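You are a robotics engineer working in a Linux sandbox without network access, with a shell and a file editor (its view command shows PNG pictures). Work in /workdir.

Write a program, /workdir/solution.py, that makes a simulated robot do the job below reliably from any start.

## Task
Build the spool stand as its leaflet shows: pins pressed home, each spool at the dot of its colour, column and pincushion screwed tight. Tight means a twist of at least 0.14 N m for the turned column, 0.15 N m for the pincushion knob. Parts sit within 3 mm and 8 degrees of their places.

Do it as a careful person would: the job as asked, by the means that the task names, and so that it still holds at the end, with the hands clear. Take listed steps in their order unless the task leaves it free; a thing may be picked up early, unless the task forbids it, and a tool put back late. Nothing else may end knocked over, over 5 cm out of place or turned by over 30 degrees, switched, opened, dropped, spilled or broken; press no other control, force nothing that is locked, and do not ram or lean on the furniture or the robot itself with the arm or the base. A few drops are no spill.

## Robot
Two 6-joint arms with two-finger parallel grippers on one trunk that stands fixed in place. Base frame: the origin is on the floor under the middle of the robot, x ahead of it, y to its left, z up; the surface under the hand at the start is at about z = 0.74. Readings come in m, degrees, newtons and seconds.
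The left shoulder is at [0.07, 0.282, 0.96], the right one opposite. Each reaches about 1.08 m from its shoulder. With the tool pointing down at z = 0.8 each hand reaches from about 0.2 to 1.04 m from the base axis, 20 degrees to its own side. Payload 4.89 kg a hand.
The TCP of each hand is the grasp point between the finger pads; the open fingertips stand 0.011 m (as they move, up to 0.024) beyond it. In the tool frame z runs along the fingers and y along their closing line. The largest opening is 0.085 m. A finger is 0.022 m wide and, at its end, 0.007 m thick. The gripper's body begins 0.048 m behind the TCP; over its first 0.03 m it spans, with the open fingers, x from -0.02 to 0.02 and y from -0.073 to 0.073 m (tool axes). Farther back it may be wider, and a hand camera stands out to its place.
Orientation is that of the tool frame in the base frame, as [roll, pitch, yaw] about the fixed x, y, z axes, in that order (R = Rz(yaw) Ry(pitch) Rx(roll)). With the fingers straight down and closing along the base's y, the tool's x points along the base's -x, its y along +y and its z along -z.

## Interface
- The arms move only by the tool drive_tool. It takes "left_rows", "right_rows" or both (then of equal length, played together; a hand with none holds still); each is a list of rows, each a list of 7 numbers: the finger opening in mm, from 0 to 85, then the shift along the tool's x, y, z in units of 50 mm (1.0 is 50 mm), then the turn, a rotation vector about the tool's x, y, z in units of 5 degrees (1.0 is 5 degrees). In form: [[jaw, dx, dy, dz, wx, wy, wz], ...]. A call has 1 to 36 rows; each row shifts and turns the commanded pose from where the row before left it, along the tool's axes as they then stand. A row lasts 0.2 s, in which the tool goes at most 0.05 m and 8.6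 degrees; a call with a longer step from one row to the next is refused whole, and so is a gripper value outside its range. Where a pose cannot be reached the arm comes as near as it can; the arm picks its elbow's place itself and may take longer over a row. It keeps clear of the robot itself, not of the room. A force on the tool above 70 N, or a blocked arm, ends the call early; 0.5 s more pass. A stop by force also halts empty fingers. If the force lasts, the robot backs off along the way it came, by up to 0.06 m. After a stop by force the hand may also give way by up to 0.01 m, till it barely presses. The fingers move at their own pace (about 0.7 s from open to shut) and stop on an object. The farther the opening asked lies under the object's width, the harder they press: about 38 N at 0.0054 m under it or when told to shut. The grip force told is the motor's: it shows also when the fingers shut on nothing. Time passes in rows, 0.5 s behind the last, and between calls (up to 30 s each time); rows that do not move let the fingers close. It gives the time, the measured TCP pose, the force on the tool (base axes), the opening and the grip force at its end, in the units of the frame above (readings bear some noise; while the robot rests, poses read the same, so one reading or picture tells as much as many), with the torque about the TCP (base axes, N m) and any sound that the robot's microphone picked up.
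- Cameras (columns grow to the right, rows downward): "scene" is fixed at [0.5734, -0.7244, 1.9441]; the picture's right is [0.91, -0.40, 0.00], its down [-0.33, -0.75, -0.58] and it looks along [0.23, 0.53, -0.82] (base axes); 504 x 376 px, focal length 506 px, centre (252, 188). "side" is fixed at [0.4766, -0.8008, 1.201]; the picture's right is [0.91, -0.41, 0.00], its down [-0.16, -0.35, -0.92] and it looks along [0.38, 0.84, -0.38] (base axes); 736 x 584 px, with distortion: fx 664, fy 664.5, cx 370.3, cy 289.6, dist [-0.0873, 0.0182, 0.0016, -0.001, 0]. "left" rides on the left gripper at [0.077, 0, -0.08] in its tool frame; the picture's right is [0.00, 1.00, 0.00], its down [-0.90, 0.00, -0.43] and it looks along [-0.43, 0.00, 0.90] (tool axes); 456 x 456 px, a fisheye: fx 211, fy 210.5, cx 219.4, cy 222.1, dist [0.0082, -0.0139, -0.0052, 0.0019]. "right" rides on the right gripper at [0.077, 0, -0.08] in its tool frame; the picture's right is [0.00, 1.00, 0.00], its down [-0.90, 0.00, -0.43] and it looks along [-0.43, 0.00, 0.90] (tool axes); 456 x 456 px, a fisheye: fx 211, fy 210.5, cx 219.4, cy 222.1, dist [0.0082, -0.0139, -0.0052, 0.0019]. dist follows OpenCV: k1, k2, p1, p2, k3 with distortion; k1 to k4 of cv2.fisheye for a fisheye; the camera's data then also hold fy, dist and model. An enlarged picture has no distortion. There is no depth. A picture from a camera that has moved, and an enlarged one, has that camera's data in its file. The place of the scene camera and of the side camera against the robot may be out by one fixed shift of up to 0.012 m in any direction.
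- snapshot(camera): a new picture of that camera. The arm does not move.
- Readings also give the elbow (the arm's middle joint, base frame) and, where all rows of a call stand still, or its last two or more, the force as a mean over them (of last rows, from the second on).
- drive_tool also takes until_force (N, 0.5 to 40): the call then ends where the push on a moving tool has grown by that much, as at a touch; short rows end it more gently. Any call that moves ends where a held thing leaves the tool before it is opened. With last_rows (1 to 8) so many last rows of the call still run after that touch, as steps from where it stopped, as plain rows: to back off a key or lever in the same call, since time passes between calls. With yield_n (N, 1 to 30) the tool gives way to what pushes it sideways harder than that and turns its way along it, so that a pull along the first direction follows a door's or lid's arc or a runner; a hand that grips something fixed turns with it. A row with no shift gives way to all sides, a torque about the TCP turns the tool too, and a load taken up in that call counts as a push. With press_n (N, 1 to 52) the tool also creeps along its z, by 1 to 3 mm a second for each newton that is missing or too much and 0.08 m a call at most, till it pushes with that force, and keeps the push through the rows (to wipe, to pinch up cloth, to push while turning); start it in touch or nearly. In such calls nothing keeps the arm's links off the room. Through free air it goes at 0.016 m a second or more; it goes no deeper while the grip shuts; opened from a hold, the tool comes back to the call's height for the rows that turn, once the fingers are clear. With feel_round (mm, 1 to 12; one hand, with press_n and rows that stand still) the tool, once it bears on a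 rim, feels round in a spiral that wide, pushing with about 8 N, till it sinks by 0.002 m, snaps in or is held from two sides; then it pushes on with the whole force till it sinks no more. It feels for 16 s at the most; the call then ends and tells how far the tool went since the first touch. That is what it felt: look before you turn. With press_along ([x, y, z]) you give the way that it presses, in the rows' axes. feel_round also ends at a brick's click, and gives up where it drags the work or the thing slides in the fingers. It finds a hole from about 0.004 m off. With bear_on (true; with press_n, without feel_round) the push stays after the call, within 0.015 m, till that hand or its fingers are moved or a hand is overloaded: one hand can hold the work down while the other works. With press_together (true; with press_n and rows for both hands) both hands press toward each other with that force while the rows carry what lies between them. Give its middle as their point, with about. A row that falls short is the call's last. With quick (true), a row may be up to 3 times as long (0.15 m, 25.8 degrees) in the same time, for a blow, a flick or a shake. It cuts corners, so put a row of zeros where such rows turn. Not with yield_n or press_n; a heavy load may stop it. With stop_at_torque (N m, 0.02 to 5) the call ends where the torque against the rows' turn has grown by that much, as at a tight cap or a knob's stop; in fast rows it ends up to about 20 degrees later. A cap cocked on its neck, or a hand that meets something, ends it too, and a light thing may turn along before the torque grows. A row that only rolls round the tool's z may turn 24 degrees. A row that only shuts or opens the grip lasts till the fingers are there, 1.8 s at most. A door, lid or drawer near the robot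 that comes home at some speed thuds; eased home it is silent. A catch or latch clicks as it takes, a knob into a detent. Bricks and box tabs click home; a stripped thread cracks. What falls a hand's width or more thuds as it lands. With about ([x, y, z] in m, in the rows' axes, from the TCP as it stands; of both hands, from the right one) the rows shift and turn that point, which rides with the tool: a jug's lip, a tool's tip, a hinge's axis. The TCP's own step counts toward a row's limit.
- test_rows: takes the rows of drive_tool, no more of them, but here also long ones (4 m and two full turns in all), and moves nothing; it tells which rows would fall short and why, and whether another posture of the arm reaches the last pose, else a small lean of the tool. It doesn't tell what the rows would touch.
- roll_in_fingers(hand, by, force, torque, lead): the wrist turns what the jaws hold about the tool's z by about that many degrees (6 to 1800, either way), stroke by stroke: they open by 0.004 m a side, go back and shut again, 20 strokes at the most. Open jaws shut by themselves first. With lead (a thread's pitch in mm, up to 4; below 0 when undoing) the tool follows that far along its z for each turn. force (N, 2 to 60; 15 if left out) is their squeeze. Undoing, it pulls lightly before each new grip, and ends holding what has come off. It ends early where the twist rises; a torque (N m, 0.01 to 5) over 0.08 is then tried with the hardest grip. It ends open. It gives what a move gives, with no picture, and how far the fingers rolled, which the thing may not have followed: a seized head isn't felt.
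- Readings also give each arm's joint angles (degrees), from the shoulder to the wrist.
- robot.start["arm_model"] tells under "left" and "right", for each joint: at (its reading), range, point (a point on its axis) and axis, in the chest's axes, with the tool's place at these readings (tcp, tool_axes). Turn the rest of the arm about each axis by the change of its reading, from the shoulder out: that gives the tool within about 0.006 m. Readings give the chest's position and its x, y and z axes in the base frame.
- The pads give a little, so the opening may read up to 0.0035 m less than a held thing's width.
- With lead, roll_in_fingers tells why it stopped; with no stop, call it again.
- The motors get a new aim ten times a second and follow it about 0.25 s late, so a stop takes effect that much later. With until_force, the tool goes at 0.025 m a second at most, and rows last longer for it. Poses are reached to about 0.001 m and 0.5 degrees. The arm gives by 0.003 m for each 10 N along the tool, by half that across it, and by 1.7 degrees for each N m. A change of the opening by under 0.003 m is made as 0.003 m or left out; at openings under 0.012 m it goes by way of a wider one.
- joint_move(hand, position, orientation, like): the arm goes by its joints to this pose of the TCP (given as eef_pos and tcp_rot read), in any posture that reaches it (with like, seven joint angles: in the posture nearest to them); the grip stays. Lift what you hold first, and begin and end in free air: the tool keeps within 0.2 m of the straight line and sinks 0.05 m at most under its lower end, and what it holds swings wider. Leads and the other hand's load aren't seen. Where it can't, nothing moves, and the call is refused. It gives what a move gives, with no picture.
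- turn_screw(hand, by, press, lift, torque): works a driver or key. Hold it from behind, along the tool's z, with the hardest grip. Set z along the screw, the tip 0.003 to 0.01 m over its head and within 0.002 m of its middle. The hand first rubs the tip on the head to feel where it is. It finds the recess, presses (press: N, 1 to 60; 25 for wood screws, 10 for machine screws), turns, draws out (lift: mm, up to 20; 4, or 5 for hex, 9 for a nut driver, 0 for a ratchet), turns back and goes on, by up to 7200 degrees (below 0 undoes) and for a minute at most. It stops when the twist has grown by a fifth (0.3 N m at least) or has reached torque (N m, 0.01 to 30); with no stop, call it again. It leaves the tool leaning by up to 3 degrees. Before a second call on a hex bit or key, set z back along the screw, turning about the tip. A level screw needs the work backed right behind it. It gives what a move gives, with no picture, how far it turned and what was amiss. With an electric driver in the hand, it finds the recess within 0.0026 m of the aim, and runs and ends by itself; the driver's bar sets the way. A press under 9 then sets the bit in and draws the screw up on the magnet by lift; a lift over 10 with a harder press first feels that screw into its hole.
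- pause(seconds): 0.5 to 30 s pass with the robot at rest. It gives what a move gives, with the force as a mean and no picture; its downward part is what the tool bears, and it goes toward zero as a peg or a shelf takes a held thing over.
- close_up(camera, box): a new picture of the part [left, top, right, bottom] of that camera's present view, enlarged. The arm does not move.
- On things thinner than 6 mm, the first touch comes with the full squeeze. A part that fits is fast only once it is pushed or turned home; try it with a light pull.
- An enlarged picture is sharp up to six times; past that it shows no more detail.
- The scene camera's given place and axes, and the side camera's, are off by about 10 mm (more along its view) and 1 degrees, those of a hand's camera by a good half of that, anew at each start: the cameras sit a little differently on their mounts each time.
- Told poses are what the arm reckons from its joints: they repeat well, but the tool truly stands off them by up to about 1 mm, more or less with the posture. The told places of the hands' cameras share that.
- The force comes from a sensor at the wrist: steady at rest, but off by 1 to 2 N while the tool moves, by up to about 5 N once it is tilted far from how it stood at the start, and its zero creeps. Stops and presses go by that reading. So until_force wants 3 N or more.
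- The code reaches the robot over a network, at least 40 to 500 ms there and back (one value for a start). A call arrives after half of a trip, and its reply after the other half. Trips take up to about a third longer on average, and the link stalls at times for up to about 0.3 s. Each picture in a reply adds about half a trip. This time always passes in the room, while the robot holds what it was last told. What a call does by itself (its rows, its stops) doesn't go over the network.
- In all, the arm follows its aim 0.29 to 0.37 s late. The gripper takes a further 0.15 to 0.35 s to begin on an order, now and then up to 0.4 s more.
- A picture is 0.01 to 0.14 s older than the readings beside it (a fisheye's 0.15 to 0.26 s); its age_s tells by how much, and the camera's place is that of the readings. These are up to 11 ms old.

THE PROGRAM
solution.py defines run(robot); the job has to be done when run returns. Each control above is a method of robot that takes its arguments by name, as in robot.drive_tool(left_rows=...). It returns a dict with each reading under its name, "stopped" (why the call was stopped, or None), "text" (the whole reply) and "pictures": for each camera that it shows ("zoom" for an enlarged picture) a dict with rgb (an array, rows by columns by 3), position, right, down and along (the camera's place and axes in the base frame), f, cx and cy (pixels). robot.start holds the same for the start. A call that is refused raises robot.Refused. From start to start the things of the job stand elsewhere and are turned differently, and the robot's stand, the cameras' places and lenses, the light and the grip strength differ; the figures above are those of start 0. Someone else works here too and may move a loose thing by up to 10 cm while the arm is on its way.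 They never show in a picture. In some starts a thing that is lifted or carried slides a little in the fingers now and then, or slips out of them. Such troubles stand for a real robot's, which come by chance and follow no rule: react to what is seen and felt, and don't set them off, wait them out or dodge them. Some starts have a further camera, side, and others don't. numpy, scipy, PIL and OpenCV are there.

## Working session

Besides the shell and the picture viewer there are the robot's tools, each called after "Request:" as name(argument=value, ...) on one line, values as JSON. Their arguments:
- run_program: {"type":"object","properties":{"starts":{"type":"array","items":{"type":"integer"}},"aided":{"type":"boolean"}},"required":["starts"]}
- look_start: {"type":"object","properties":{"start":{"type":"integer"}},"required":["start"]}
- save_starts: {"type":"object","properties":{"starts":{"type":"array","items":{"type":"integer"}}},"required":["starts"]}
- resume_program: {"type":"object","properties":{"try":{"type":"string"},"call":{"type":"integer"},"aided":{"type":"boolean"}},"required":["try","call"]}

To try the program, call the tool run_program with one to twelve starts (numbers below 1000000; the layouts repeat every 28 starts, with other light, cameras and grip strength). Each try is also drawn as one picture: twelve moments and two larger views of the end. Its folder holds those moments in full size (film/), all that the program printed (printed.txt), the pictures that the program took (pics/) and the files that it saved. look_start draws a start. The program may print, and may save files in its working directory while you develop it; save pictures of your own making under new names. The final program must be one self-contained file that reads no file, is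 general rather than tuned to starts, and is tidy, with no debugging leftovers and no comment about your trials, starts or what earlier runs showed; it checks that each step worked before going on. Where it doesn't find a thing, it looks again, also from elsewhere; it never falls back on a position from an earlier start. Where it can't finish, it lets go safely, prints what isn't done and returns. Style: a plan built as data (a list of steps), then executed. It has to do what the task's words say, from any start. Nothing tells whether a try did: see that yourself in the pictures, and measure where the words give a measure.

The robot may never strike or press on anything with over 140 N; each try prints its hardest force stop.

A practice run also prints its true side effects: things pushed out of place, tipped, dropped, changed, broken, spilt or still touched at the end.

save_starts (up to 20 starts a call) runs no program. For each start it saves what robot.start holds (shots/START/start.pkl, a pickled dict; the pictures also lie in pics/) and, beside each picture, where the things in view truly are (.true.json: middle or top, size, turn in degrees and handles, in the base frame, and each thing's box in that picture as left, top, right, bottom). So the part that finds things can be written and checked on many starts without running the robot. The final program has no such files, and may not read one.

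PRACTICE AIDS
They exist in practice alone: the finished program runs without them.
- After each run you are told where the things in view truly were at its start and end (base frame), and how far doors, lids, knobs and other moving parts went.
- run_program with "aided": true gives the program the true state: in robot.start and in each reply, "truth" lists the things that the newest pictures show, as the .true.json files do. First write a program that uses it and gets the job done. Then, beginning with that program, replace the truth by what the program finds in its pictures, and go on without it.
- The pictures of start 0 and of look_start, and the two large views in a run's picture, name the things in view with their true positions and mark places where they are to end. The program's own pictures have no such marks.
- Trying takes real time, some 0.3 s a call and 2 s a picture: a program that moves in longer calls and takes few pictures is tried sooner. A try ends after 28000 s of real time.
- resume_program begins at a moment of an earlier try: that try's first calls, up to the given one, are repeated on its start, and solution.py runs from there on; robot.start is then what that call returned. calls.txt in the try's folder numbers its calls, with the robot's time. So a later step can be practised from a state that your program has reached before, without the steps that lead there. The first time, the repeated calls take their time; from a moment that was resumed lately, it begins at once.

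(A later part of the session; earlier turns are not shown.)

```bash
cd /workdir; grep -c EXCEPTION runs/017*/log.txt | grep -v ":0"; for s in 525 529; do echo == $s; awk '/STEP deck/{f=1} f' runs/017_start$s/log.txt | grep -E "STEP|TROUBLE|INJ|fit deck|fit base|release|take|recognise (deck|base)" | cut -c1-170 | sed 's/  */ /g'; done
```

```text
== 525
[491 1057s] STEP deck
[491 1057s] take deck left slant 0 for rest [739.4 -2.4 879.8]
[501 1086s] fit deck in hand share 0.84 moved [-0. -0.1 0.1] turned [ 0.1 0.1 -0. ] at [739.7 -2.1 963.4] truth-est [-0.7 -0.9 -0.4] yaw -80.0 est -169.9
[502 1086s] fit base share 0.92 moved [-0.5 -0.5 0.3] turned [0. 0. 0.4] at [739. -3. 752.1] truth-est [ 0. 1. -0.6] yaw -83.0 est -173.0
[505 1097s] release deck at [739. -3. 880.1]
[508 1101s] fit base share 0.91 moved [ 0.2 -0.3 0.2] turned [0. 0. 0.] at [739.1 -3.3 752.2] truth-est [-0.1 1.3 -0.7] yaw -83.0 est -173.0
[509 1101s] fit deck share 0.82 moved [ 0.3 0.3 -1.1] turned [-0.2 -0.1 0.1] at [739.5 -3. 892. ] truth-est [-0.5 -0. -0. ] yaw -80.0 est -169.4
[509 1101s] STEP knob
[509 1101s] take knob left slant -15 for stand [ 610. -150. 740.]
[521 1129s] release knob at [ 610. -150. 740.]
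[523 1133s] take knob left slant 0 for screw [739.5 -3. 906. ]
[532 1150s] fit deck share 0.79 moved [-0.3 -0.1 -0.5] turned [ 0. 0. -0.2] at [739.2 -3.1 892.7] truth-est [-0.2 0.1 -0.7] yaw -80.0 est -169.6
[542 1173s] fit deck share 0.86 moved [-0.8 -0.2 -0.5] turned [0. 0. 0.5] at [738.4 -3.3 892.2] truth-est [ 0.6 -0.7 -0.2] yaw -79.0 est -169.1
[551 1197s] fit deck share 0.84 moved [ 0.3 -0.4 -0.2] turned [0. 0. 0.1] at [738.7 -3.7 892. ] truth-est [ 0.3 -0.3 -0. ] yaw -79.0 est -169.0
[560 1220s] fit deck share 0.83 moved [-0.1 0. 0. ] turned [ 0. 0. -0.1] at [738.6 -3.7 892. ] truth-est [ 0.4 -0.3 -0. ] yaw -79.0 est -169.1
[570 1244s] fit deck share 0.83 moved [-0.8 -0.1 -0.2] turned [0. 0. 0.3] at [737.8 -3.7 891.9] truth-est [ 0.2 -0.3 0.1] yaw -79.0 est -168.8
[579 1268s] fit deck share 0.85 moved [ 0. -0.1 -0.1] turned [0. 0. 0.1] at [737.9 -3.8 891.8] truth-est [ 0.1 -0.2 0.2] yaw -79.0 est -168.7
[588 1293s] fit deck share 0.80 moved [-0.1 -0.3 -0. ] turned [ 0. 0. -0.1] at [737.8 -4.1 891.8] truth-est [ 0.2 -0.9 0.2] yaw -79.0 est -168.8
[597 1316s] fit deck share 0.80 moved [-0.3 -0.1 0.1] turned [0. 0. 0.1] at [737.5 -4.2 891.9] truth-est [ 0.5 -0.8 0.1] yaw -79.0 est -168.7
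[608 1347s] release knob at [737.5 -4.2 904.8]
[612 1352s] fit deck share 0.55 moved [ 0.5 -0.7 0.1] turned [0. 0. 8.] at [738.1 -4.9 892. ] truth-est [-0.1 -0.1 0. ] yaw -25.0 est -160.7
[613 1352s] STEP bobbin 1
[613 1352s] take bobbin 1 right slant 15 for rest [770.7 -33. 886.9]
[624 1379s] fit deck share 0.52 moved [-0.2 0.3 -0.3] turned [ 0. 0. -1.] at [737.9 -4.6 891.7] truth-est [ 0.1 -0.4 0.3] yaw -25.0 est -161.6
[627 1387s] release bobbin 1 at [770. -33.2 886.6]
[630 1390s] fit deck share 0.56 moved [-0.3 -0. -0.2] turned [ 0. 0. -0.6] at [737.6 -4.6 891.4] truth-est [ 0.4 -0.4 0.6] yaw -25.0 est -162.2
[631 1390s] STEP bobbin 2
[631 1390s] take bobbin 2 right slant -15 for rest [746.7 37.4 886.3]
[641 1414s] fit deck share 0.50 moved [ 0.6 -0.2 0. ] turned [0. 0. 7.3] at [738.2 -4.9 891.5] truth-est [-0.2 -0.1 0.5] yaw -25.0 est -154.9
[644 1423s] release bobbin 2 at [741.9 38. 886.4]
[647 1426s] fit deck share 0.45 moved [0. 0. 0.] turned [0. 0. 0.] at [738.2 -4.9 891.5] truth-est [-1.2 0.9 0.5] yaw -25.0 est -154.9
[647 1426s] TROUBLE the deck is not where it was
[665 1446s] fit base share 0.86 moved [ 0.3 -1.5 0.1] turned [0. 0. 1.2] at [739.5 -4.8 752.4] truth-est [-1.5 0.8 -0.9] yaw -82.0 est -171.9
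[665 1446s] recognise base 1.00 [739.5 -4.8 752.4] tipped 0 truth-est [-1.5 0.8 -0.9] yaw -82.0 est -171.9
[665 1446s] STEP bobbin 2
[665 1446s] take bobbin 2 left slant -15 for rest [741.3 36.5 886.5]
[668 1458s] fit deck share 0.54 moved [-1.6 1.6 0.2] turned [ 0. 0. -1.1] at [736.9 -4.8 891.8] truth-est [0.1 0.8 0.2] yaw -25.0 est -154.8
[676 1470s] fit deck share 0.55 moved [ 0.1 -0.1 0.1] turned [0. 0. 2.2] at [737. -4.9 891.8] truth-est [0. 0.9 0.2] yaw -25.0 est -152.7
[679 1478s] release bobbin 2 at [739. 38.1 886.7]
[682 1482s] fit deck share 0.58 moved [0.2 0.2 0.1] turned [ 0. 0. -1.2] at [737.2 -4.7 892. ] truth-est [-0.2 0.7 0. ] yaw -25.0 est -153.9
[683 1482s] STEP thimble
[683 1482s] take thimble left slant -15 for rest [698.5 -23.6 886.9]
[693 1503s] fit deck share 0.47 moved [ 0.3 0.9 -0.1] turned [ 0. 0. -0.9] at [737.4 -3.8 891.8] truth-est [-0.4 -0.2 0.2] yaw -25.0 est -154.8
[696 1511s] release thimble at [698.5 -22.1 886.7]
[699 1514s] fit deck share 0.65 moved [-1.3 -3.6 -0.1] turned [ 0. 0. -0.4] at [736.2 -7.4 891.7] truth-est [-0.2 -0.6 0.3] yaw -22.0 est -155.2
== 529
[414 893s] STEP deck
[414 893s] take deck left slant 0 for rest [736. -6.4 880.2]
[424 922s] fit deck in hand share 0.78 moved [-0.2 0.1 -0. ] turned [ 0. -0. 0.1] at [737.5 -6.9 963. ] truth-est [-0.5 0.9 -0. ] yaw 139.0 est 49.2
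[425 922s] fit base share 0.95 moved [ 0.7 -1.2 0.1] turned [ 0. 0. -0.2] at [736.7 -7.6 752.3] truth-est [ 0.3 0.6 -0.8] yaw 136.0 est 45.7
[428 932s] release deck at [736.7 -7.6 880.3]
[431 935s] fit base share 0.91 moved [-0.3 0.2 0.1] turned [ 0. 0. -0.] at [736.5 -7.4 752.3] truth-est [ 0.5 0.4 -0.8] yaw 136.0 est 45.7
[432 935s] fit deck share 0.81 moved [ 0.8 -0.2 -1.3] turned [-0. 0. -0.1] at [737.3 -7.6 892. ] truth-est [-0.3 0.6 0. ] yaw 139.0 est 49.1
[432 935s] STEP knob
[432 935s] take knob right slant 0 for screw [737.3 -7.6 906.1]
[440 957s] INJECTED DROP knob
[443 962s] TROUBLE the knob slipped out of the fingers
[463 984s] fit base share 0.79 moved [0.9 0.6 0.1] turned [0. 0. 0.] at [737.4 -6.8 752.4] truth-est [-0.4 -0.2 -0.9] yaw 136.0 est 45.7
[463 984s] recognise base 1.00 [737.4 -6.8 752.4] tipped 0 truth-est [-0.4 -0.2 -0.9] yaw 136.0 est 45.7
[465 1011s] STEP knob
[465 1011s] take knob right slant 0 for screw [738.2 -7. 906.2]
[474 1035s] fit deck share 0.81 moved [-1.7 0.2 -0.6] turned [0. 0. 0.3] at [736.5 -6.8 892.7] truth-est [ 0.5 -0.2 -0.7] yaw 139.0 est 49.5
[483 1056s] fit deck share 0.73 moved [-0.6 -0.7 -0.4] turned [ 0. 0. -0.2] at [735.9 -7.4 892.3] truth-est [ 1.1 0.4 -0.3] yaw 139.0 est 49.2
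[492 1079s] fit deck share 0.79 moved [ 0.1 0.3 -0.2] turned [0. 0. 0.1] at [736.1 -7.2 892.1] truth-est [ 0.9 0.2 -0.1] yaw 139.0 est 49.3
[501 1100s] fit deck share 0.81 moved [ 0.2 -0.1 -0.1] turned [ 0. 0. -0.1] at [736.3 -7.3 892. ] truth-est [ 0.7 0.3 -0. ] yaw 139.0 est 49.2
[510 1123s] fit deck share 0.80 moved [-0.3 -0.1 0. ] turned [ 0. 0. -0.1] at [736. -7.4 892. ] truth-est [ 1. 0.4 -0. ] yaw 139.0 est 49.1
[519 1144s] fit deck share 0.81 moved [ 0.1 0.2 -0.2] turned [ 0. 0. -0.1] at [736.1 -7.2 891.9] truth-est [0.9 0.2 0.1] yaw 139.0 est 49.0
[529 1171s] fit deck share 0.83 moved [0.3 0. 0. ] turned [ 0. 0. -0.1] at [736.4 -7.2 891.9] truth-est [0.6 0.2 0.1] yaw 139.0 est 49.0
[538 1198s] fit deck share 0.80 moved [0.3 0.1 0. ] turned [ 0. 0. -0.2] at [736.7 -7.1 891.9] truth-est [0.3 0.1 0.1] yaw 139.0 est 48.7
[548 1224s] release knob at [736.7 -7.1 904.8]
[553 1230s] fit deck share 0.51 moved [ 0.5 -0.1 0.1] turned [ 0. 0. -1.3] at [737.2 -7.1 892. ] truth-est [0.8 0.1 0. ] yaw 165.0 est 47.4
[554 1230s] STEP bobbin 1
[554 1230s] take bobbin 1 right slant -15 for rest [695.2 2.2 886.9]
[563 1251s] fit deck share 0.53 moved [-0.1 0.1 -0.1] turned [ 0. 0. -1.4] at [737.1 -7. 891.9] truth-est [0.9 0. 0.1] yaw 165.0 est 46.0
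[567 1261s] release bobbin 1 at [695.4 3.4 886.8]
[572 1267s] fit deck share 0.53 moved [-3. -1.9 0. ] turned [0. 0. 0.9] at [734.1 -8.9 891.9] truth-est [ 0.9 -0.1 0.1] yaw 168.0 est 46.9
[573 1267s] STEP bobbin 2
[573 1267s] take bobbin 2 right slant -15 for rest [746.6 -50.1 886.8]
[583 1285s] fit deck share 0.52 moved [-0.4 0.2 0.1] turned [0. 0. 5.1] at [733.7 -8.7 892. ] truth-est [ 1.3 -0.3 -0. ] yaw 168.0 est 52.0
[587 1295s] release bobbin 2 at [749.8 -48.6 886.9]
[592 1301s] fit deck share 0.52 moved [ 4. -1.1 0.1] turned [0. 0. 2.7] at [737.7 -9.8 892.1] truth-est [ 0.3 -0.2 -0.1] yaw 170.0 est 54.7
[593 1301s] STEP thimble
[593 1301s] take thimble right slant 0 for rest [762.5 25.3 887. ]
[603 1322s] fit deck share 0.54 moved [ 0.3 -0.2 0.2] turned [ 0. 0. -2.2] at [738. -10. 892.3] truth-est [ 0. -0. -0.3] yaw 170.0 est 52.5
[607 1331s] release thimble at [764.1 24.2 887.2]
[612 1337s] fit deck share 0.61 moved [-1.1 4.9 0. ] turned [0. 0. 3.5] at [736.9 -5.1 892.3] truth-est [ 1.1 -0.9 -0.3] yaw 174.0 est 56.1
[615 1340s] fit deck share 0.70 moved [ 0.1 -0.3 -0.1] turned [ 0. 0. -0.8] at [737. -5.4 892.2] truth-est [ 1. -0.6 -0.2] yaw 174.0 est 55.2
```

```bash
cd /workdir && wc -l src/*.py && ls runs | tail -20
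```

```text
  141 src/devlog.py
  452 src/p1_geometry.py
  340 src/p2_vision.py
  211 src/p3_hand.py
  223 src/p4_bench.py
  581 src/p5_job.py
 1948 total
013_start407
013_start408
013_start409
013_start410
013_start411
014_start401
015_start401
016_start401
017_start508
017_start509
017_start510
017_start511
017_start524
017_start525
017_start526
017_start527
017_start528
017_start529
017_start530
017_start531
```

```bash
cd /workdir && cat src/p1_geometry.py
```

```text
"""Builds the spool stand of the leaflet.

Every part is a solid model that is fitted to the edges in the hand cameras' pictures: on the
table before it is taken, in the fingers before it is put in, and in its place afterwards.
Lengths are in metres and angles in radians, except in the tables of shapes (mm) and where a
name says otherwise. A pose is a 4 x 4 matrix; a part's origin is the middle of its foot.
"""
import itertools
import math
from dataclasses import dataclass, replace

import cv2
import numpy as np
from scipy.optimize import least_squares
from scipy.spatial import cKDTree
from scipy.spatial.transform import Rotation

MM = 0.001
DEG = math.pi / 180
UP = np.array([0.0, 0.0, 1.0])
TABLE = 0.74


class Trouble(Exception):
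    """An attempt did not work; it may be tried again after a fresh look."""


# ---------------------------------------------------------------- poses

def shift(x=0.0, y=0.0, z=0.0):
    pose = np.eye(4)
    pose[:3, 3] = x, y, z
    return pose


def turn(x=0.0, y=0.0, z=0.0):
    pose = np.eye(4)
    pose[:3, :3] = cv2.Rodrigues(np.array([x, y, z], float))[0]
    return pose


def frame(axes, origin):
    pose = shift(*origin)
    pose[:3, :3] = axes
    return pose


def inverse(pose):
    return frame(pose[:3, :3].T, -pose[:3, :3].T @ pose[:3, 3])


def carry(pose, points):
    return np.asarray(points) @ pose[:3, :3].T + pose[:3, 3]


def rotation_between(a, b):
    """The rotation vector from pose a to pose b, in a's axes."""
    return Rotation.from_matrix(a[:3, :3].T @ b[:3, :3]).as_rotvec()


def distance(a, b):
    return float(np.linalg.norm(a[:3, 3] - b[:3, 3]))


def blend(a, b, share):
    pose = a @ turn(*(share * rotation_between(a, b)))
    pose[:3, 3] = a[:3, 3] + share * (b[:3, 3] - a[:3, 3])
    return pose


def raised(pose, height):
    return shift(z=height) @ pose


def heading(vector):
    return math.atan2(vector[1], vector[0])


def wrapped(angle):
    return (angle + math.pi) % (2 * math.pi) - math.pi


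def unit(vectors):
    return vectors / (np.linalg.norm(vectors, axis=-1, keepdims=True) + 1e-12)


def circle(count):
    angles = (np.arange(count) + 0.5) * 2 * math.pi / count
    return np.stack([np.cos(angles), np.sin(angles), 0 * angles], axis=1)


def hand_axes(azimuth, tilt):
    """Tool axes with the camera toward the azimuth; a tilt above zero raises the camera."""
    return turn(z=azimuth) @ turn(y=-tilt) @ turn(x=math.pi)


# ---------------------------------------------------------------- the arms

SHOULDER = np.array([0.06, 0.42, 0.96])
UPPER_ARM, FOREARM, WRIST_ASIDE, WRIST_AHEAD, WRIST_TO_TCP = 0.425, 0.392, 0.134, 0.100, 0.242


def shoulder(side):
    return SHOULDER * [1, side, 1]


def arm_plane(pan):
    return np.array([math.cos(pan), math.sin(pan), 0.0]), np.array([-math.sin(pan), math.cos(pan), 0.0])


def elbow_angles(out, up):
    """The upper arm's and the forearm's angles from upright that reach so far out and up."""
    bend = math.acos(min(1.0, (out ** 2 + up ** 2 - UPPER_ARM ** 2 - FOREARM ** 2) / (2 * UPPER_ARM * FOREARM)))
    upper = math.atan2(out, up) - math.atan2(FOREARM * math.sin(bend), UPPER_ARM + FOREARM * math.cos(bend))
    return upper, upper + bend


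def arm_span(joints):
    """How far out and up the upper arm and the forearm reach together."""
    return [UPPER_ARM, FOREARM] @ np.column_stack([np.sin(joints[1:3]), np.cos(joints[1:3])])


def posture(side, tool):
    """The joints for a pose: pan, upper arm, forearm and wrist link from upright, sideways lean and roll."""
    x, y, z = tool[:3, :3].T
    wrist = tool[:3, 3] - WRIST_TO_TCP * z - shoulder(side)
    pan = heading(wrist) + side * math.asin(min(1.0, WRIST_ASIDE / math.hypot(wrist[0], wrist[1])))
    ahead, across = arm_plane(pan)
    pitch = math.atan2(z @ ahead, -z[2])
    link = ahead * math.cos(pitch) + UP * math.sin(pitch)
    knuckle = wrist - WRIST_AHEAD * link
    return np.array([pan, *elbow_angles(knuckle @ ahead, knuckle[2]), pitch,
                     math.asin(np.clip(z @ across, -1, 1)), math.atan2(y @ -link, x @ -link)])


def joints_for(side, tool, spare=5 * MM):
    """The posture for a pose, or None where the arm has not so much reach to spare."""
    joints = posture(side, tool)
    fore, pitch, lean, roll = joints[2:] / DEG
    span = arm_span(joints)
    fits = (span[0] > 0.12 and 0.3 < np.linalg.norm(span) < UPPER_ARM + FOREARM - spare - 0.01 * MM
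            and abs(lean) < 62 and abs(pitch) < 80 and abs(roll) < 176 - spare / MM and fore + pitch > 40)
    return joints if fits else None


def lifted(joints, height):
    """The posture with the tool so much higher; at full stretch the tool also comes nearer."""
    span = arm_span(joints)
    longest, up = max(np.linalg.norm(span), UPPER_ARM + FOREARM - 5 * MM), span[1] + height
    out = min(span[0], math.sqrt(max(longest ** 2 - up ** 2, 0.0)))
    return np.array([joints[0], *elbow_angles(out, up), *joints[3:]])


def arm_at(side, joints):
    """The tool's pose, and the arm's links as (start, end, radius)."""
    pan, upper, fore, pitch, lean, roll = joints
    ahead, across = arm_plane(pan)
    inward = -side * across
    elbow = shoulder(side) + UPPER_ARM * (ahead * math.sin(upper) + UP * math.cos(upper))
    knuckle = elbow + FOREARM * (ahead * math.sin(fore) + UP * math.cos(fore))
    link = ahead * math.cos(pitch) + UP * math.sin(pitch)
    wrist = knuckle + WRIST_ASIDE * inward + WRIST_AHEAD * link
    z = math.cos(lean) * (ahead * math.sin(pitch) - UP * math.cos(pitch)) + math.sin(lean) * across
    axes = np.column_stack([-link, np.cross(link, z), z])
    tool = frame(axes, wrist + WRIST_TO_TCP * z) @ turn(z=-roll)
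    links = [(shoulder(side) + 0.138 * inward, elbow + 0.138 * inward, 0.07),
             (elbow, knuckle, 0.055),
             (knuckle - 0.02 * inward, knuckle + WRIST_ASIDE * inward, 0.05),
             (wrist - (WRIST_AHEAD + 0.02) * link, wrist, 0.05),
             (wrist - 0.02 * z, wrist + 0.085 * z, 0.047)]
    return tool, links


# ---------------------------------------------------------------- the gripper

PAD_HALF_WIDTH = 11 * MM
WIDEST = 85 * MM


def fingertip(gap):
    """How far the fingertips stand beyond the TCP at this opening."""
    return 24.2 * MM - 57.15 * MM + math.sqrt((57.15 * MM) ** 2 - (gap / 2 - 5.3 * MM) ** 2)


def gripper_boxes(gap):
    """The gripper as boxes in the tool frame: (box, low or high corner, xyz)."""
    y, tip = gap / 2 / MM, fingertip(gap) / MM
    finger = [((-11, y, tip - 38), (11, y + 7, tip)),
              ((-8, y + 7, tip - 40), (8, y + 13, tip - 6)),
              ((-20, y, -50), (20, y + 22, tip - 38)),
              ((-15, y + 20, -50), (15, y + 31, tip - 44))]
    other = [((a[0], -b[1], a[2]), (b[0], -a[1], b[2])) for a, b in finger]
    wide = max(58, y + 31)
    body = [((-20, -wide, -100), (20, wide, -48)),
            ((-37, -37, -160), (37, 37, -99)),
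            ((-55, -18, -126), (-20, 18, -83)),
            ((30, -8, -130), (72, 8, -98)),
            ((64, -15, -118), (102, 15, -78))]
    return np.array(finger + other + body) * MM


# ---------------------------------------------------------------- solids

class Turned:
    """A solid of revolution about z.

    outline holds (z, radius, colour from there up); rings are the circles (z, radius) that
    show as edges; bore holds (z, radius) of a hole; face is the colour of the top.
    """

    def __init__(self, outline, rings, bore=((0, 0),), face=None, place=np.eye(4)):
        self.z, self.r = np.array([row[:2] for row in outline], float).T * MM
        self.colours = [row[2] if len(row) > 2 else None for row in outline]
        facets = np.vstack([[0, -1], np.column_stack([np.diff(self.z), -np.diff(self.r)]), [0, 1]])
        self.creases = [(z * MM, r * MM, None) for z, r in rings] + [
            (z, r, facets[k:k + 2]) for k, (z, r) in enumerate(zip(self.z, self.r))
            if all(math.dist(ring, (z / MM, r / MM)) > 0.6 for ring in rings)]
        self.bore = np.array(bore, float).T * MM
        self.face, self.place = face, place
        self.middle = np.array([0, 0, (self.z[0] + self.z[-1]) / 2])
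        self.radius = math.hypot(self.r.max(), (self.z[-1] - self.z[0]) / 2)

    def holds(self, points, skin=0.25 * MM):
        r, z = np.hypot(points[..., 0], points[..., 1]), points[..., 2]
        hole = np.interp(z, *self.bore)
        return ((z > self.z[0] + skin) & (z < self.z[-1] - skin)
                & (r < np.interp(z, self.z, self.r) - skin) & ((r > hole + skin) | (hole == 0)))

    def edges(self, eye):
        """Points on the rings and on the silhouette as seen from the eye, with their tangents."""
        points, tangents = [np.zeros((0, 3))], [np.zeros((0, 3))]
        for z, r, facets in self.creases:
            spokes = circle(int(np.clip(r / MM * 4, 16, 80)))
            if facets is not None:
                facing = np.column_stack([spokes @ eye - r, np.full(len(spokes), eye[2] - z)]) @ facets.T
                spokes = spokes[facing[:, 0] * facing[:, 1] < 0]
            points.append(spokes * r + UP * z)
            tangents.append(np.cross(UP, spokes))
        for z0, z1, r0, r1 in zip(self.z, self.z[1:], self.r, self.r[1:]):
            if z1 - z0 < 0.5 * MM:
                continue
            count = int(np.clip((z1 - z0) / (0.8 * MM), 1, 30))
            z = z0 + (np.arange(count) + 0.5) / count * (z1 - z0)
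            r, slope = np.interp(z, self.z, self.r), (r1 - r0) / (z1 - z0)
            grazing = (r + slope * (eye[2] - z)) / max(math.hypot(eye[0], eye[1]), 1e-6)
            z, r, grazing = (a[np.abs(grazing) < 1] for a in (z, r, grazing))
            for sign in (1, -1):
                angle = heading(eye) + sign * np.arccos(grazing)
                spokes = np.stack([np.cos(angle), np.sin(angle), 0 * angle], axis=1)
                points.append(spokes * r[:, None] + UP * z[:, None])
                tangents.append(unit(np.cross(spokes - UP * slope, eye - points[-1])))
        return np.concatenate(points), np.concatenate(tangents)

    def surface(self, step):
        """Patches of the surface as (points, normals, colour)."""
        profile = list(zip(self.z, self.r)) + [(self.z[-1], self.bore[1, -1])]
        for (z0, r0), (z1, r1), colour in zip(profile, profile[1:], self.colours[:-1] + [self.face]):
            length = math.hypot(z1 - z0, r1 - r0)
            count = max(1, round(length / step))
            for share in (np.arange(count) + 0.5) / count if length > 0 else ():
                r = r0 + share * (r1 - r0)
                spokes = circle(max(8, int(2 * math.pi * r / step)))
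                yield (spokes * r + UP * (z0 + share * (z1 - z0)),
                       (spokes * (z1 - z0) + UP * (r0 - r1)) / length, colour)

    def corners(self, step):
        return np.concatenate([circle(max(8, int(2 * math.pi * r / step))) * r + UP * z
                               for z, r in zip(self.z, self.r)])


class Block:
    """A box between two corners, in the frame place."""

    def __init__(self, low, high, colour=None, place=np.eye(4)):
        self.low, self.high = np.array(low) * MM, np.array(high) * MM
        self.colour, self.place = colour, place
        self.middle = (self.low + self.high) / 2
        self.radius = np.linalg.norm(self.high - self.low) / 2

    def holds(self, points, skin=0.25 * MM):
        return ((points > self.low + skin) & (points < self.high - skin)).all(axis=-1)

    def lattice(self, step, flat):
        """Points all over the box, with each axis in flat held at its two ends."""
        ticks = [np.array([a, b]) if axis in flat else
                 a + (b - a) * (np.arange(n := max(1, round((b - a) / step))) + 0.5) / n
                 for axis, (a, b) in enumerate(zip(self.low, self.high))]
        return np.stack(np.meshgrid(*ticks), axis=-1).reshape(-1, 3)

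    def edges(self, eye):
        lines = [self.lattice(self.radius / 25, {0, 1, 2} - {axis}) for axis in range(3)]
        return np.concatenate(lines), np.repeat(np.eye(3), [len(line) for line in lines], axis=0)

    def surface(self, step):
        for axis in range(3):
            points = self.lattice(step, {axis})
            yield points, np.sign(points - self.middle) * np.eye(3)[axis], self.colour

    def corners(self, step):
        return np.concatenate([self.lattice(step, {0, 1, 2} - {axis}) for axis in range(3)])


class Shape:
    """The solids of one kind of thing.

    leans are the angles (degrees from upright) at which it may rest, each looked for in the headings.
    A keyed shape is round but for its marks; a domed one, once over, may rest at any angle; bulk is
    a solid that counts for collisions but is not looked at. Turned end for end about the height
    waist, a shape looks much the same, but for the tip that stands out of its trunk.
    """

    def __init__(self, solids, leans=(0,), headings=(0,), keyed=False, domed=False, bulk=(), waist=None):
        self.solids, self.keyed, self.domed, self.bulk, self.waist = solids, keyed, domed, solids + list(bulk), waist
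        self.middle = carry(solids[0].place, solids[0].middle)
        step = min(15 * MM, 4 * MM + max(solid.radius for solid in self.bulk) / 22)
        self.cloud = np.concatenate([carry(solid.place, points) for solid in self.bulk for points in
                                     [solid.corners(step)] + [patch[0] for patch in solid.surface(step)]])
        self.height = self.cloud[:, 2].max()
        self.radius = np.hypot(self.cloud[:, 0], self.cloud[:, 1]).max()
        self.extent = np.linalg.norm(self.cloud - self.middle, axis=1).max()
        self.grain = np.clip(self.extent / 28, 0.7 * MM, 3.5 * MM)
        shoulder_height = 2 * waist if waist else self.height / MM
        self.trunk = [Turned([(0, self.radius / MM), (shoulder_height, self.radius / MM)], [])]
        self.tip = np.outer(np.arange(shoulder_height + 5, self.height / MM - 14, 2), UP) * MM
        self.round = isinstance(solids[-1], Turned)
        self.rests = [[turn(z=degrees * DEG) @ self.rolled(shift(*-self.middle[:2]), 0, lean)
                       for degrees in ((0,) if self.round and lean % 180 == 0 else headings)] for lean in leans]
        patches = [(carry(solid.place, points), normals @ solid.place[:3, :3].T, colour)
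                   for solid in solids for points, normals, colour in solid.surface(solid.radius / 6) if colour]
        self.paint = {colour: tuple(np.concatenate([patch[k] for patch in patches if patch[2] == colour])
                                    for k in (0, 1))
                      for colour in dict.fromkeys(patch[2] for patch in patches)}

    def rolled(self, pose, x, y):
        """A pose tipped by so many degrees about the level axes, and resting on the same top."""
        pivot = shift(*carry(pose, self.middle))
        other = pivot @ turn(x * DEG, y * DEG) @ inverse(pivot) @ pose
        return raised(other, carry(pose, self.cloud)[:, 2].min() - carry(other, self.cloud)[:, 2].min())

    def variants(self, pose):
        """The poses whose outline is much like that of this one."""
        if self.domed and pose[2, 2] < 0.7:
            return [self.rolled(pose, x, y) for x, y in itertools.product(range(-32, 33, 8), repeat=2)]
        return [pose @ turn(z=degrees * DEG) for degrees in range(0, 360, 5) if self.keyed]

    def freedom(self, pose):
        """How far a fit may shift and turn the shape where it rests in this pose."""
        if self.domed and pose[2, 2] < 0.7:
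            return np.array([5 * MM, 5 * MM, 1 * MM, 8 * DEG, 8 * DEG, 8 * DEG])
        has_heading = self.keyed or not self.round or abs(pose[2, 2]) < 0.7
        return np.array([5 * MM, 5 * MM, 0.5 * MM, 0, 0, 5 * DEG * has_heading])

    def readings(self, pose):
        """A pose, and the one that may be mistaken for it."""
        if self.waist is None or abs(pose[2, 2]) > 0.7:
            return [pose]
        return [pose, pose @ shift(z=2 * self.waist * MM) @ turn(x=math.pi)]


def around(radius, degrees, height=0.0):
    return turn(z=degrees * DEG) @ shift(radius * MM, 0, height * MM)


def reel(colour, radius, core, flange, height, bore, face):
    return Shape([Turned(
        [(0, radius), (flange, radius), (flange + 0.01, core, colour), (height - flange - 0.01, core),
         (height - flange, radius), (height, radius)],
        [(0, radius), (flange + 0.1, core), (height - flange, radius), (height, radius), (height, bore + 1),
         (height - 1, bore)],
        bore=[(0, bore + 1), (1, bore), (height - 1, bore), (height, bore + 1)], face=face)], (0, 90), range(0, 180, 20))


# The x axis of the base points at its red dot, that of the deck at its thimble post.
DOT_DEGREES = {"red": 0, "yellow": 72, "green": 144, "blue": 216, "pink": 288}

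BASE = Shape(
    [Turned([(0, 83.3, "walnut"), (22.4, 83.3), (24, 82)], [(0.5, 83.3), (22.4, 83.3)], face="walnut"),
     Turned([(24, 3.95), (36, 3.95), (37, 3)], [(37, 3)])]
    + [Turned([(24, 5.25), (24.1, 5.25)], [(24.1, 5.25)], face=colour, place=around(75.9, degrees))
       for colour, degrees in DOT_DEGREES.items()], keyed=True)
COLUMN = Shape([Turned(
    [(0, 15.8, "cherry"), (16, 15.8), (20, 12.9, "cherry"), (104, 12.9), (108, 15.8, "cherry"), (115.5, 15.8),
     (115.51, 5.9, "cherry"), (139.5, 5.9), (140.5, 4.9), (140.51, 3.85), (151.2, 3.85), (152, 3)],
    [(0, 15.8), (115.5, 15.8), (139.5, 5.9), (140.52, 3.85), (152, 3)])], (0, 90), range(0, 360, 12), waist=57.75)
PIN = Shape([Turned([(0, 2), (1, 2.95, "brass"), (69, 2.95, "gold"), (70, 2)], [(1, 2.95), (0, 2), (69, 2.95), (70, 2)],
                    face="gold")], (0, 90), range(0, 180, 6))
DECK = Shape(
    [Turned([(0, 57.8), (5.8, 57.8), (7.8, 55.8, "maple"), (7.81, 15), (25.8, 15)],
            [(5.8, 57.8), (7.8, 55.8), (7.9, 15), (25.8, 15), (25.8, 6.3)], bore=[(0, 6.3)], face="maple"),
     Turned([(7.8, 6, "cherry"), (22, 6), (23.7, 4.5)], [(7.9, 6), (23.7, 4.5)], face="cherry", place=around(43, 0))]
    + [Turned([(7.8, 2.5), (20, 2.5), (22.8, 1.1)], [(7.9, 2.5), (22.8, 1.1)], place=around(43, degrees))
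       for degrees in (120, 240)], keyed=True)
KNOB = Shape([Turned(
    [(0, 4), (0.01, 16, "cherry"), (4.7, 23.85, "cherry"), (17.8, 23.85)]
    + [(17.81 + 19.7 * math.sin(a * DEG), 23.3 * math.cos(a * DEG), "crimson") for a in range(0, 90, 5)],
    [(0, 4.8), (4.7, 23.85), (17.8, 23.85)])], (0, 90, 120, 150, 180), range(0, 360, 20), domed=True)
SPOOLS = {colour: reel(colour, 15.95, 14.65, 4.1, 49.6, 3.5, "white") for colour in DOT_DEGREES}
BOBBIN = reel("purple", 10.3, 9.55, 0.9, 11.5, 3.05, None)
THIMBLE = Shape([Turned([(0, 9.95), (3.5, 9.25, "steel"), (18.8, 8.4, "steel"), (22.3, 5.95)],
                        [(0, 9.95), (0, 7), (22.3, 5.95)], face="steel")], (0, 90, 180), range(0, 360, 20))
RACK = Shape([Block((-22, -105, 0), (22, 105, 26), "slate")], headings=range(0, 180, 9))
RACK_SLOTS = [shift(0, y * MM, 6 * MM) for y in (-80, -40, 0, 40, 80)]
LEANING = turn(y=30 * DEG)
LEAFLET = Shape(
    [Turned([(0, 34.5), (0.3, 34.5)], [(0.3, 34.5), (0.3, 23)], bore=[(0, 23)], face="walnut",
            place=LEANING @ shift(0, -136 * MM, 48 * MM) @ turn(y=-90 * DEG)),
     Block((0, -212.5, 0), (1, 212.5, 98), "white", LEANING)],
    headings=range(-30, 31, 4), bulk=[Block((0, -212.5, 98), (3, 212.5, 303), None, LEANING)])


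class Thing:
    """Something on the table, in a hand or in the stand.

    seat is its pose on its host, or in the room if it has none, and None till it has been seen.
    A thing that is fast is pressed or screwed home; one that is upset may lie on its side,
    most likely near where it was lost.
    """

    def __init__(self, name, shape):
        self.name, self.shape = name, shape
        self.host, self.seat, self.fast, self.upset = None, None, False, False
        self.lost_at = np.array([0.75, 0.0, TABLE])

    @property
    def pose(self):
        if self.host is None:
            return self.seat
        return None if self.host.pose is None else self.host.pose @ self.seat

    @property
    def middle(self):
        return carry(self.pose, self.shape.middle)

    @property
    def loose(self):
        return self.host is None or isinstance(self.host, Thing) and self.host.shape is RACK

    @property
    def rests(self):
        """The ways in which it may rest on a flat top."""
        return self.shape.rests[self.shape is PIN:] if self.upset else self.shape.rests[:1]

    def put(self, pose, host=None):
        self.host, self.seat = host, pose if host is None else inverse(host.pose) @ pose

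    def lose(self):
        if self.pose is not None:
            self.lost_at = self.middle
        self.host, self.seat, self.fast, self.upset = None, None, False, True

    def rides_on(self, other):
        return self.host is other or isinstance(self.host, Thing) and self.host.rides_on(other)
```

```bash
cd /workdir && cat src/p3_hand.py
```

```text
# ---------------------------------------------------------------- room to move

def box_corners(boxes):
    picks = np.array(list(itertools.product((0, 1), repeat=3)))
    return boxes[:, picks, np.arange(3)].reshape(-1, 3)


def clearance(tool, boxes, cloud, floor=TABLE, links=()):
    """The least distance of boxes in the tool frame, and of the arm's links, from a cloud and a floor."""
    least = carry(tool, box_corners(boxes))[:, 2].min() - floor
    local = carry(inverse(tool), cloud)
    local = local[((local > boxes.min((0, 1)) - 30 * MM) & (local < boxes.max((0, 1)) + 30 * MM)).all(axis=1)]
    if len(local):
        outside = np.maximum(np.maximum(boxes[:, :1] - local, local - boxes[:, 1:]), 0)
        least = min(least, math.sqrt((outside ** 2).sum(axis=-1).min()))
    for start, end, radius in links:
        lowest = min(start[2], end[2]) - radius - 10 * MM
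        least = min(least, lowest - TABLE)
        near = cloud[cloud[:, 2] > lowest - 30 * MM] - start
        if len(near):
            link = end - start
            nearest = np.clip(near @ link / (link @ link), 0, 1)[:, None] * link
            least = min(least, np.linalg.norm(near - nearest, axis=1).min() - radius - 10 * MM)
    return least


def sweep(side, first, last, step):
    """The postures on the way from one to another, at most a step and 8 degrees apart."""
    count = 1
    while True:
        postures = np.linspace(first, last, count + 1)
        tools = [arm_at(side, joints)[0] for joints in postures]
        longest = max(max(distance(a, b) / step, np.linalg.norm(rotation_between(a, b)) / (8 * DEG))
                      for a, b in zip(tools, tools[1:]))
        if longest <= 1 and np.abs(last - first).max() <= count * 12 * DEG:
            return list(postures[1:])
        count = max(count + 1, math.ceil(count * longest))


def headroom(side, joints, lowest, boxes, cloud, floor):
    """The least rise of a posture, from the lowest up, at which the arm stands clear of everything."""
    rises, rooms = lowest + np.arange(22) * 15 * MM, []
    for rise in rises:
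        tool, links = arm_at(side, lifted(joints, rise))
        rooms.append(clearance(tool, boxes, cloud, floor, links))
        if rooms[-1] > 18 * MM:
            return rise
    if max(rooms) < 4 * MM:
        raise Trouble("no free way for the arm")
    return rises[np.argmax(np.array(rooms) > max(rooms) - 3 * MM)]


def route(side, start, goal, boxes, cloud, floor, loaded):
    """Poses that lead up from the start, across above everything and down to the goal; a load goes slow and low."""
    first, last = posture(side, start), joints_for(side, goal, spare=0)
    if last is None:
        raise Trouble("a pose is out of reach")
    stations = [first] + sweep(side, first, last, 25 * MM if loaded else 40 * MM)
    levels = np.array([arm_at(side, joints)[0][2, 3] for joints in stations])
    floor, lowest = (TABLE, levels.min() - levels) if loaded else (floor, 0 * levels)
    lowest[[0, -1]] = 0
    needs = levels + [headroom(side, joints, low, boxes, cloud, floor) for joints, low in zip(stations, lowest)]
    apart = np.abs(np.subtract.outer(*[np.arange(len(needs))] * 2))
    heights = (needs - 40 * MM * np.maximum(apart - 1, 0)).max(axis=1)
    rises = np.minimum(np.maximum.accumulate(heights), np.maximum.accumulate(heights[::-1])[::-1]) - levels

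    def climb(joints, rise):
        return [lifted(joints, height) for height in np.linspace(0, rise, math.ceil(rise / (40 * MM)) + 1)]

    postures = (climb(first, rises[0]) + [lifted(joints, rise) for joints, rise in zip(stations, rises)]
                + climb(last, rises[-1])[::-1])
    return [arm_at(side, joints)[0] for a, b in zip(postures, postures[1:]) for joints in sweep(side, a, b, 48 * MM)]


# ---------------------------------------------------------------- the hands

GIVE = 0.42 * MM


class Hand:
    """One arm with its gripper and camera.

    pose is the tool's measured pose and aim the commanded one, from which the rows count.
    """

    def __init__(self, robot, name, side):
        self.robot, self.name, self.side = robot, name, side
        self.height_error, self.lens_error, self.table_colour = 0.0, np.eye(4), None
        self.force_zero, self.torque_zero = np.zeros(3), np.zeros(3)
        self.read(robot.start)
        self.aim, self.arrivals, self.opening = self.pose, 0, WIDEST
        self.fisheye = robot.start["pictures"][name]
        self.mount = inverse(self.pose) @ camera_pose(self.fisheye)
        self.load, self.grasp, self.parked = None, None, False

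    def read(self, reply):
        axes = Rotation.from_euler("xyz", reply[f"{self.name}_tcp_rot"], degrees=True).as_matrix()
        self.pose = raised(frame(axes, reply[f"{self.name}_eef_pos"]), self.height_error)
        self.force = reply.get(f"{self.name}_mean force", reply[f"{self.name}_ft_force"]) - self.force_zero
        self.torque = reply[f"{self.name}_ft_torque"] - self.torque_zero
        self.gap = reply[f"{self.name}_finger_gap"]
        self.roll = self.side * reply[f"{self.name}_joint angles"][6] * DEG
        self.heard = str(reply.get("heard") or "")

    def drive(self, poses, rest=2, free=True, **options):
        """Plays one row for each pose and rests; returns why the robot stopped, or None."""
        poses = [self.aim] + list(poses)
        poses += poses[-1:] * rest
        rows = [[round(float(value), 6) for value in (self.opening / MM, *((inverse(a) @ b)[:3, 3] / (50 * MM)),
                                                      *(rotation_between(a, b) / (5 * DEG)))]
                for a, b in zip(poses, poses[1:])]
        for first in range(0, len(rows), 36):
            try:
                reply = self.robot.drive_tool(**{f"{self.name}_rows": rows[first:first + 36]}, **options)
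            except self.robot.Refused as refusal:
                raise Trouble(f"the robot refused a move: {refusal}") from refusal
            self.read(reply)
            self.aim = self.pose if reply["stopped"] else poses[min(first + 36, len(rows))]
            self.mind_load(reply["stopped"] or "")
            if reply["stopped"]:
                self.arrivals = 0
                return reply["stopped"]
        if free:
            self.arrivals = 1 if distance(self.aim, self.pose) > 2 * MM else min(self.arrivals + 1, 5)
            self.aim = blend(self.aim, self.pose, 1 / self.arrivals)
        return None

    def mind_load(self, stopped):
        if self.load and self.opening == 0 and ("left the tool" in stopped or self.gap < 0.5 * self.grasp.width):
            lost, self.load = self.load, None
            lost.lose()
            raise Trouble(f"the {lost.name} slipped out of the fingers")

    def line(self, goal, step=30 * MM, **options):
        angle = np.linalg.norm(rotation_between(self.aim, goal))
        count = max(1, math.ceil(max(distance(self.aim, goal) / step, angle / (8 * DEG))))
        return self.drive([blend(self.aim, goal, (k + 1) / count) for k in range(count)], **options)

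    def go(self, goal, **options):
        """A straight move that nothing may stop."""
        stopped = self.line(goal, **options)
        if stopped:
            raise Trouble(f"the {self.name} hand was stopped: {stopped}")

    def travel(self, goal, cloud, floor):
        boxes = gripper_boxes(max(self.gap, self.opening))
        if self.load:
            points = carry(self.load.seat, self.load.shape.cloud)
            boxes = np.concatenate([boxes, [[points.min(axis=0), points.max(axis=0)]]])
        stopped = self.drive(route(self.side, self.aim, goal, boxes, cloud, floor, bool(self.load)))
        if stopped or distance(self.pose, goal) > 8 * MM:
            raise Trouble(f"the {self.name} hand did not arrive: {stopped}")

    def set_opening(self, opening):
        self.opening = min(opening, WIDEST)
        self.drive([], rest=1, free=False)

    def tare(self):
        """Takes what the wrist feels in free air as its zero."""
        self.drive([], rest=3, free=False)
        self.force_zero, self.torque_zero = self.force_zero + self.force, self.torque_zero + self.torque
        self.force, self.torque = np.zeros(3), np.zeros(3)

    def press(self, force, poses=(), rest=8, **options):
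        """Pushes straight down with this force while the rows play; returns why it stopped, or None."""
        stopped = self.drive(poses, rest, free=False, press_n=float(max(1.0, force + self.force_zero[2])),
                             press_along=[float(value) for value in -self.aim[2, :3]], **options)
        self.aim, self.arrivals = self.pose, 0
        return stopped

    def stir(self, radius):
        """Circles under a light push, so that what the hand holds can find its hole."""
        middle = self.aim
        self.press(4, [shift(*radius * spoke) @ middle for spoke in circle(12)] + [middle], rest=1)

    def ease(self):
        """Takes the push off what the hand presses on."""
        for _ in range(3):
            if self.force[2] < 2.0:
                break
            self.drive([raised(self.aim, min(self.force[2], 25) * GIVE)], free=False)
            self.aim, self.arrivals = self.pose, 0

    def picture(self, low, high):
        """An enlarged picture of the rays between two corners, given as slopes in the camera's axes."""
        (left, top), (right, bottom), (u, v) = low, high, (np.array(low) + high) / 2
        window = np.array([[left, v], [u, top], [right, v], [u, bottom]])
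        pixels = (unit(window) * np.arctan(np.linalg.norm(window, axis=1, keepdims=True)) * self.fisheye["f"]
                  + [self.fisheye["cx"], self.fisheye["cy"]])
        box = np.clip(pixels[np.arange(4), [0, 1, 0, 1]], 0, len(self.fisheye["rgb"]))
        try:
            return self.robot.close_up(camera=self.name, box=[round(value) for value in box])["pictures"]["zoom"]
        except self.robot.Refused as refusal:
            raise Trouble(f"the robot refused a picture: {refusal}") from refusal

    def look(self, middle, radius):
        """A view of a ball round a point."""
        local = carry(inverse(self.pose @ self.mount @ self.lens_error), middle)
        half = radius * np.linalg.norm(local) / local[2] ** 2
        return View(self.picture(local[:2] / local[2] - half, local[:2] / local[2] + half), self)

    def panorama(self):
        """A wide view of all that lies before the fingers."""
        centres = [np.array(centre) for centre in itertools.product((-0.54, 0.0, 0.54), (-0.52, 0.0))]
        return View(stitched([self.picture(centre - 0.33, centre + 0.33) for centre in centres]), self)

    def camera_at(self, eye, axes):
        """The tool's pose with these axes that puts the camera at the eye."""
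        return frame(axes[:3, :3], np.array(eye) - axes[:3, :3] @ self.mount[:3, 3])
```

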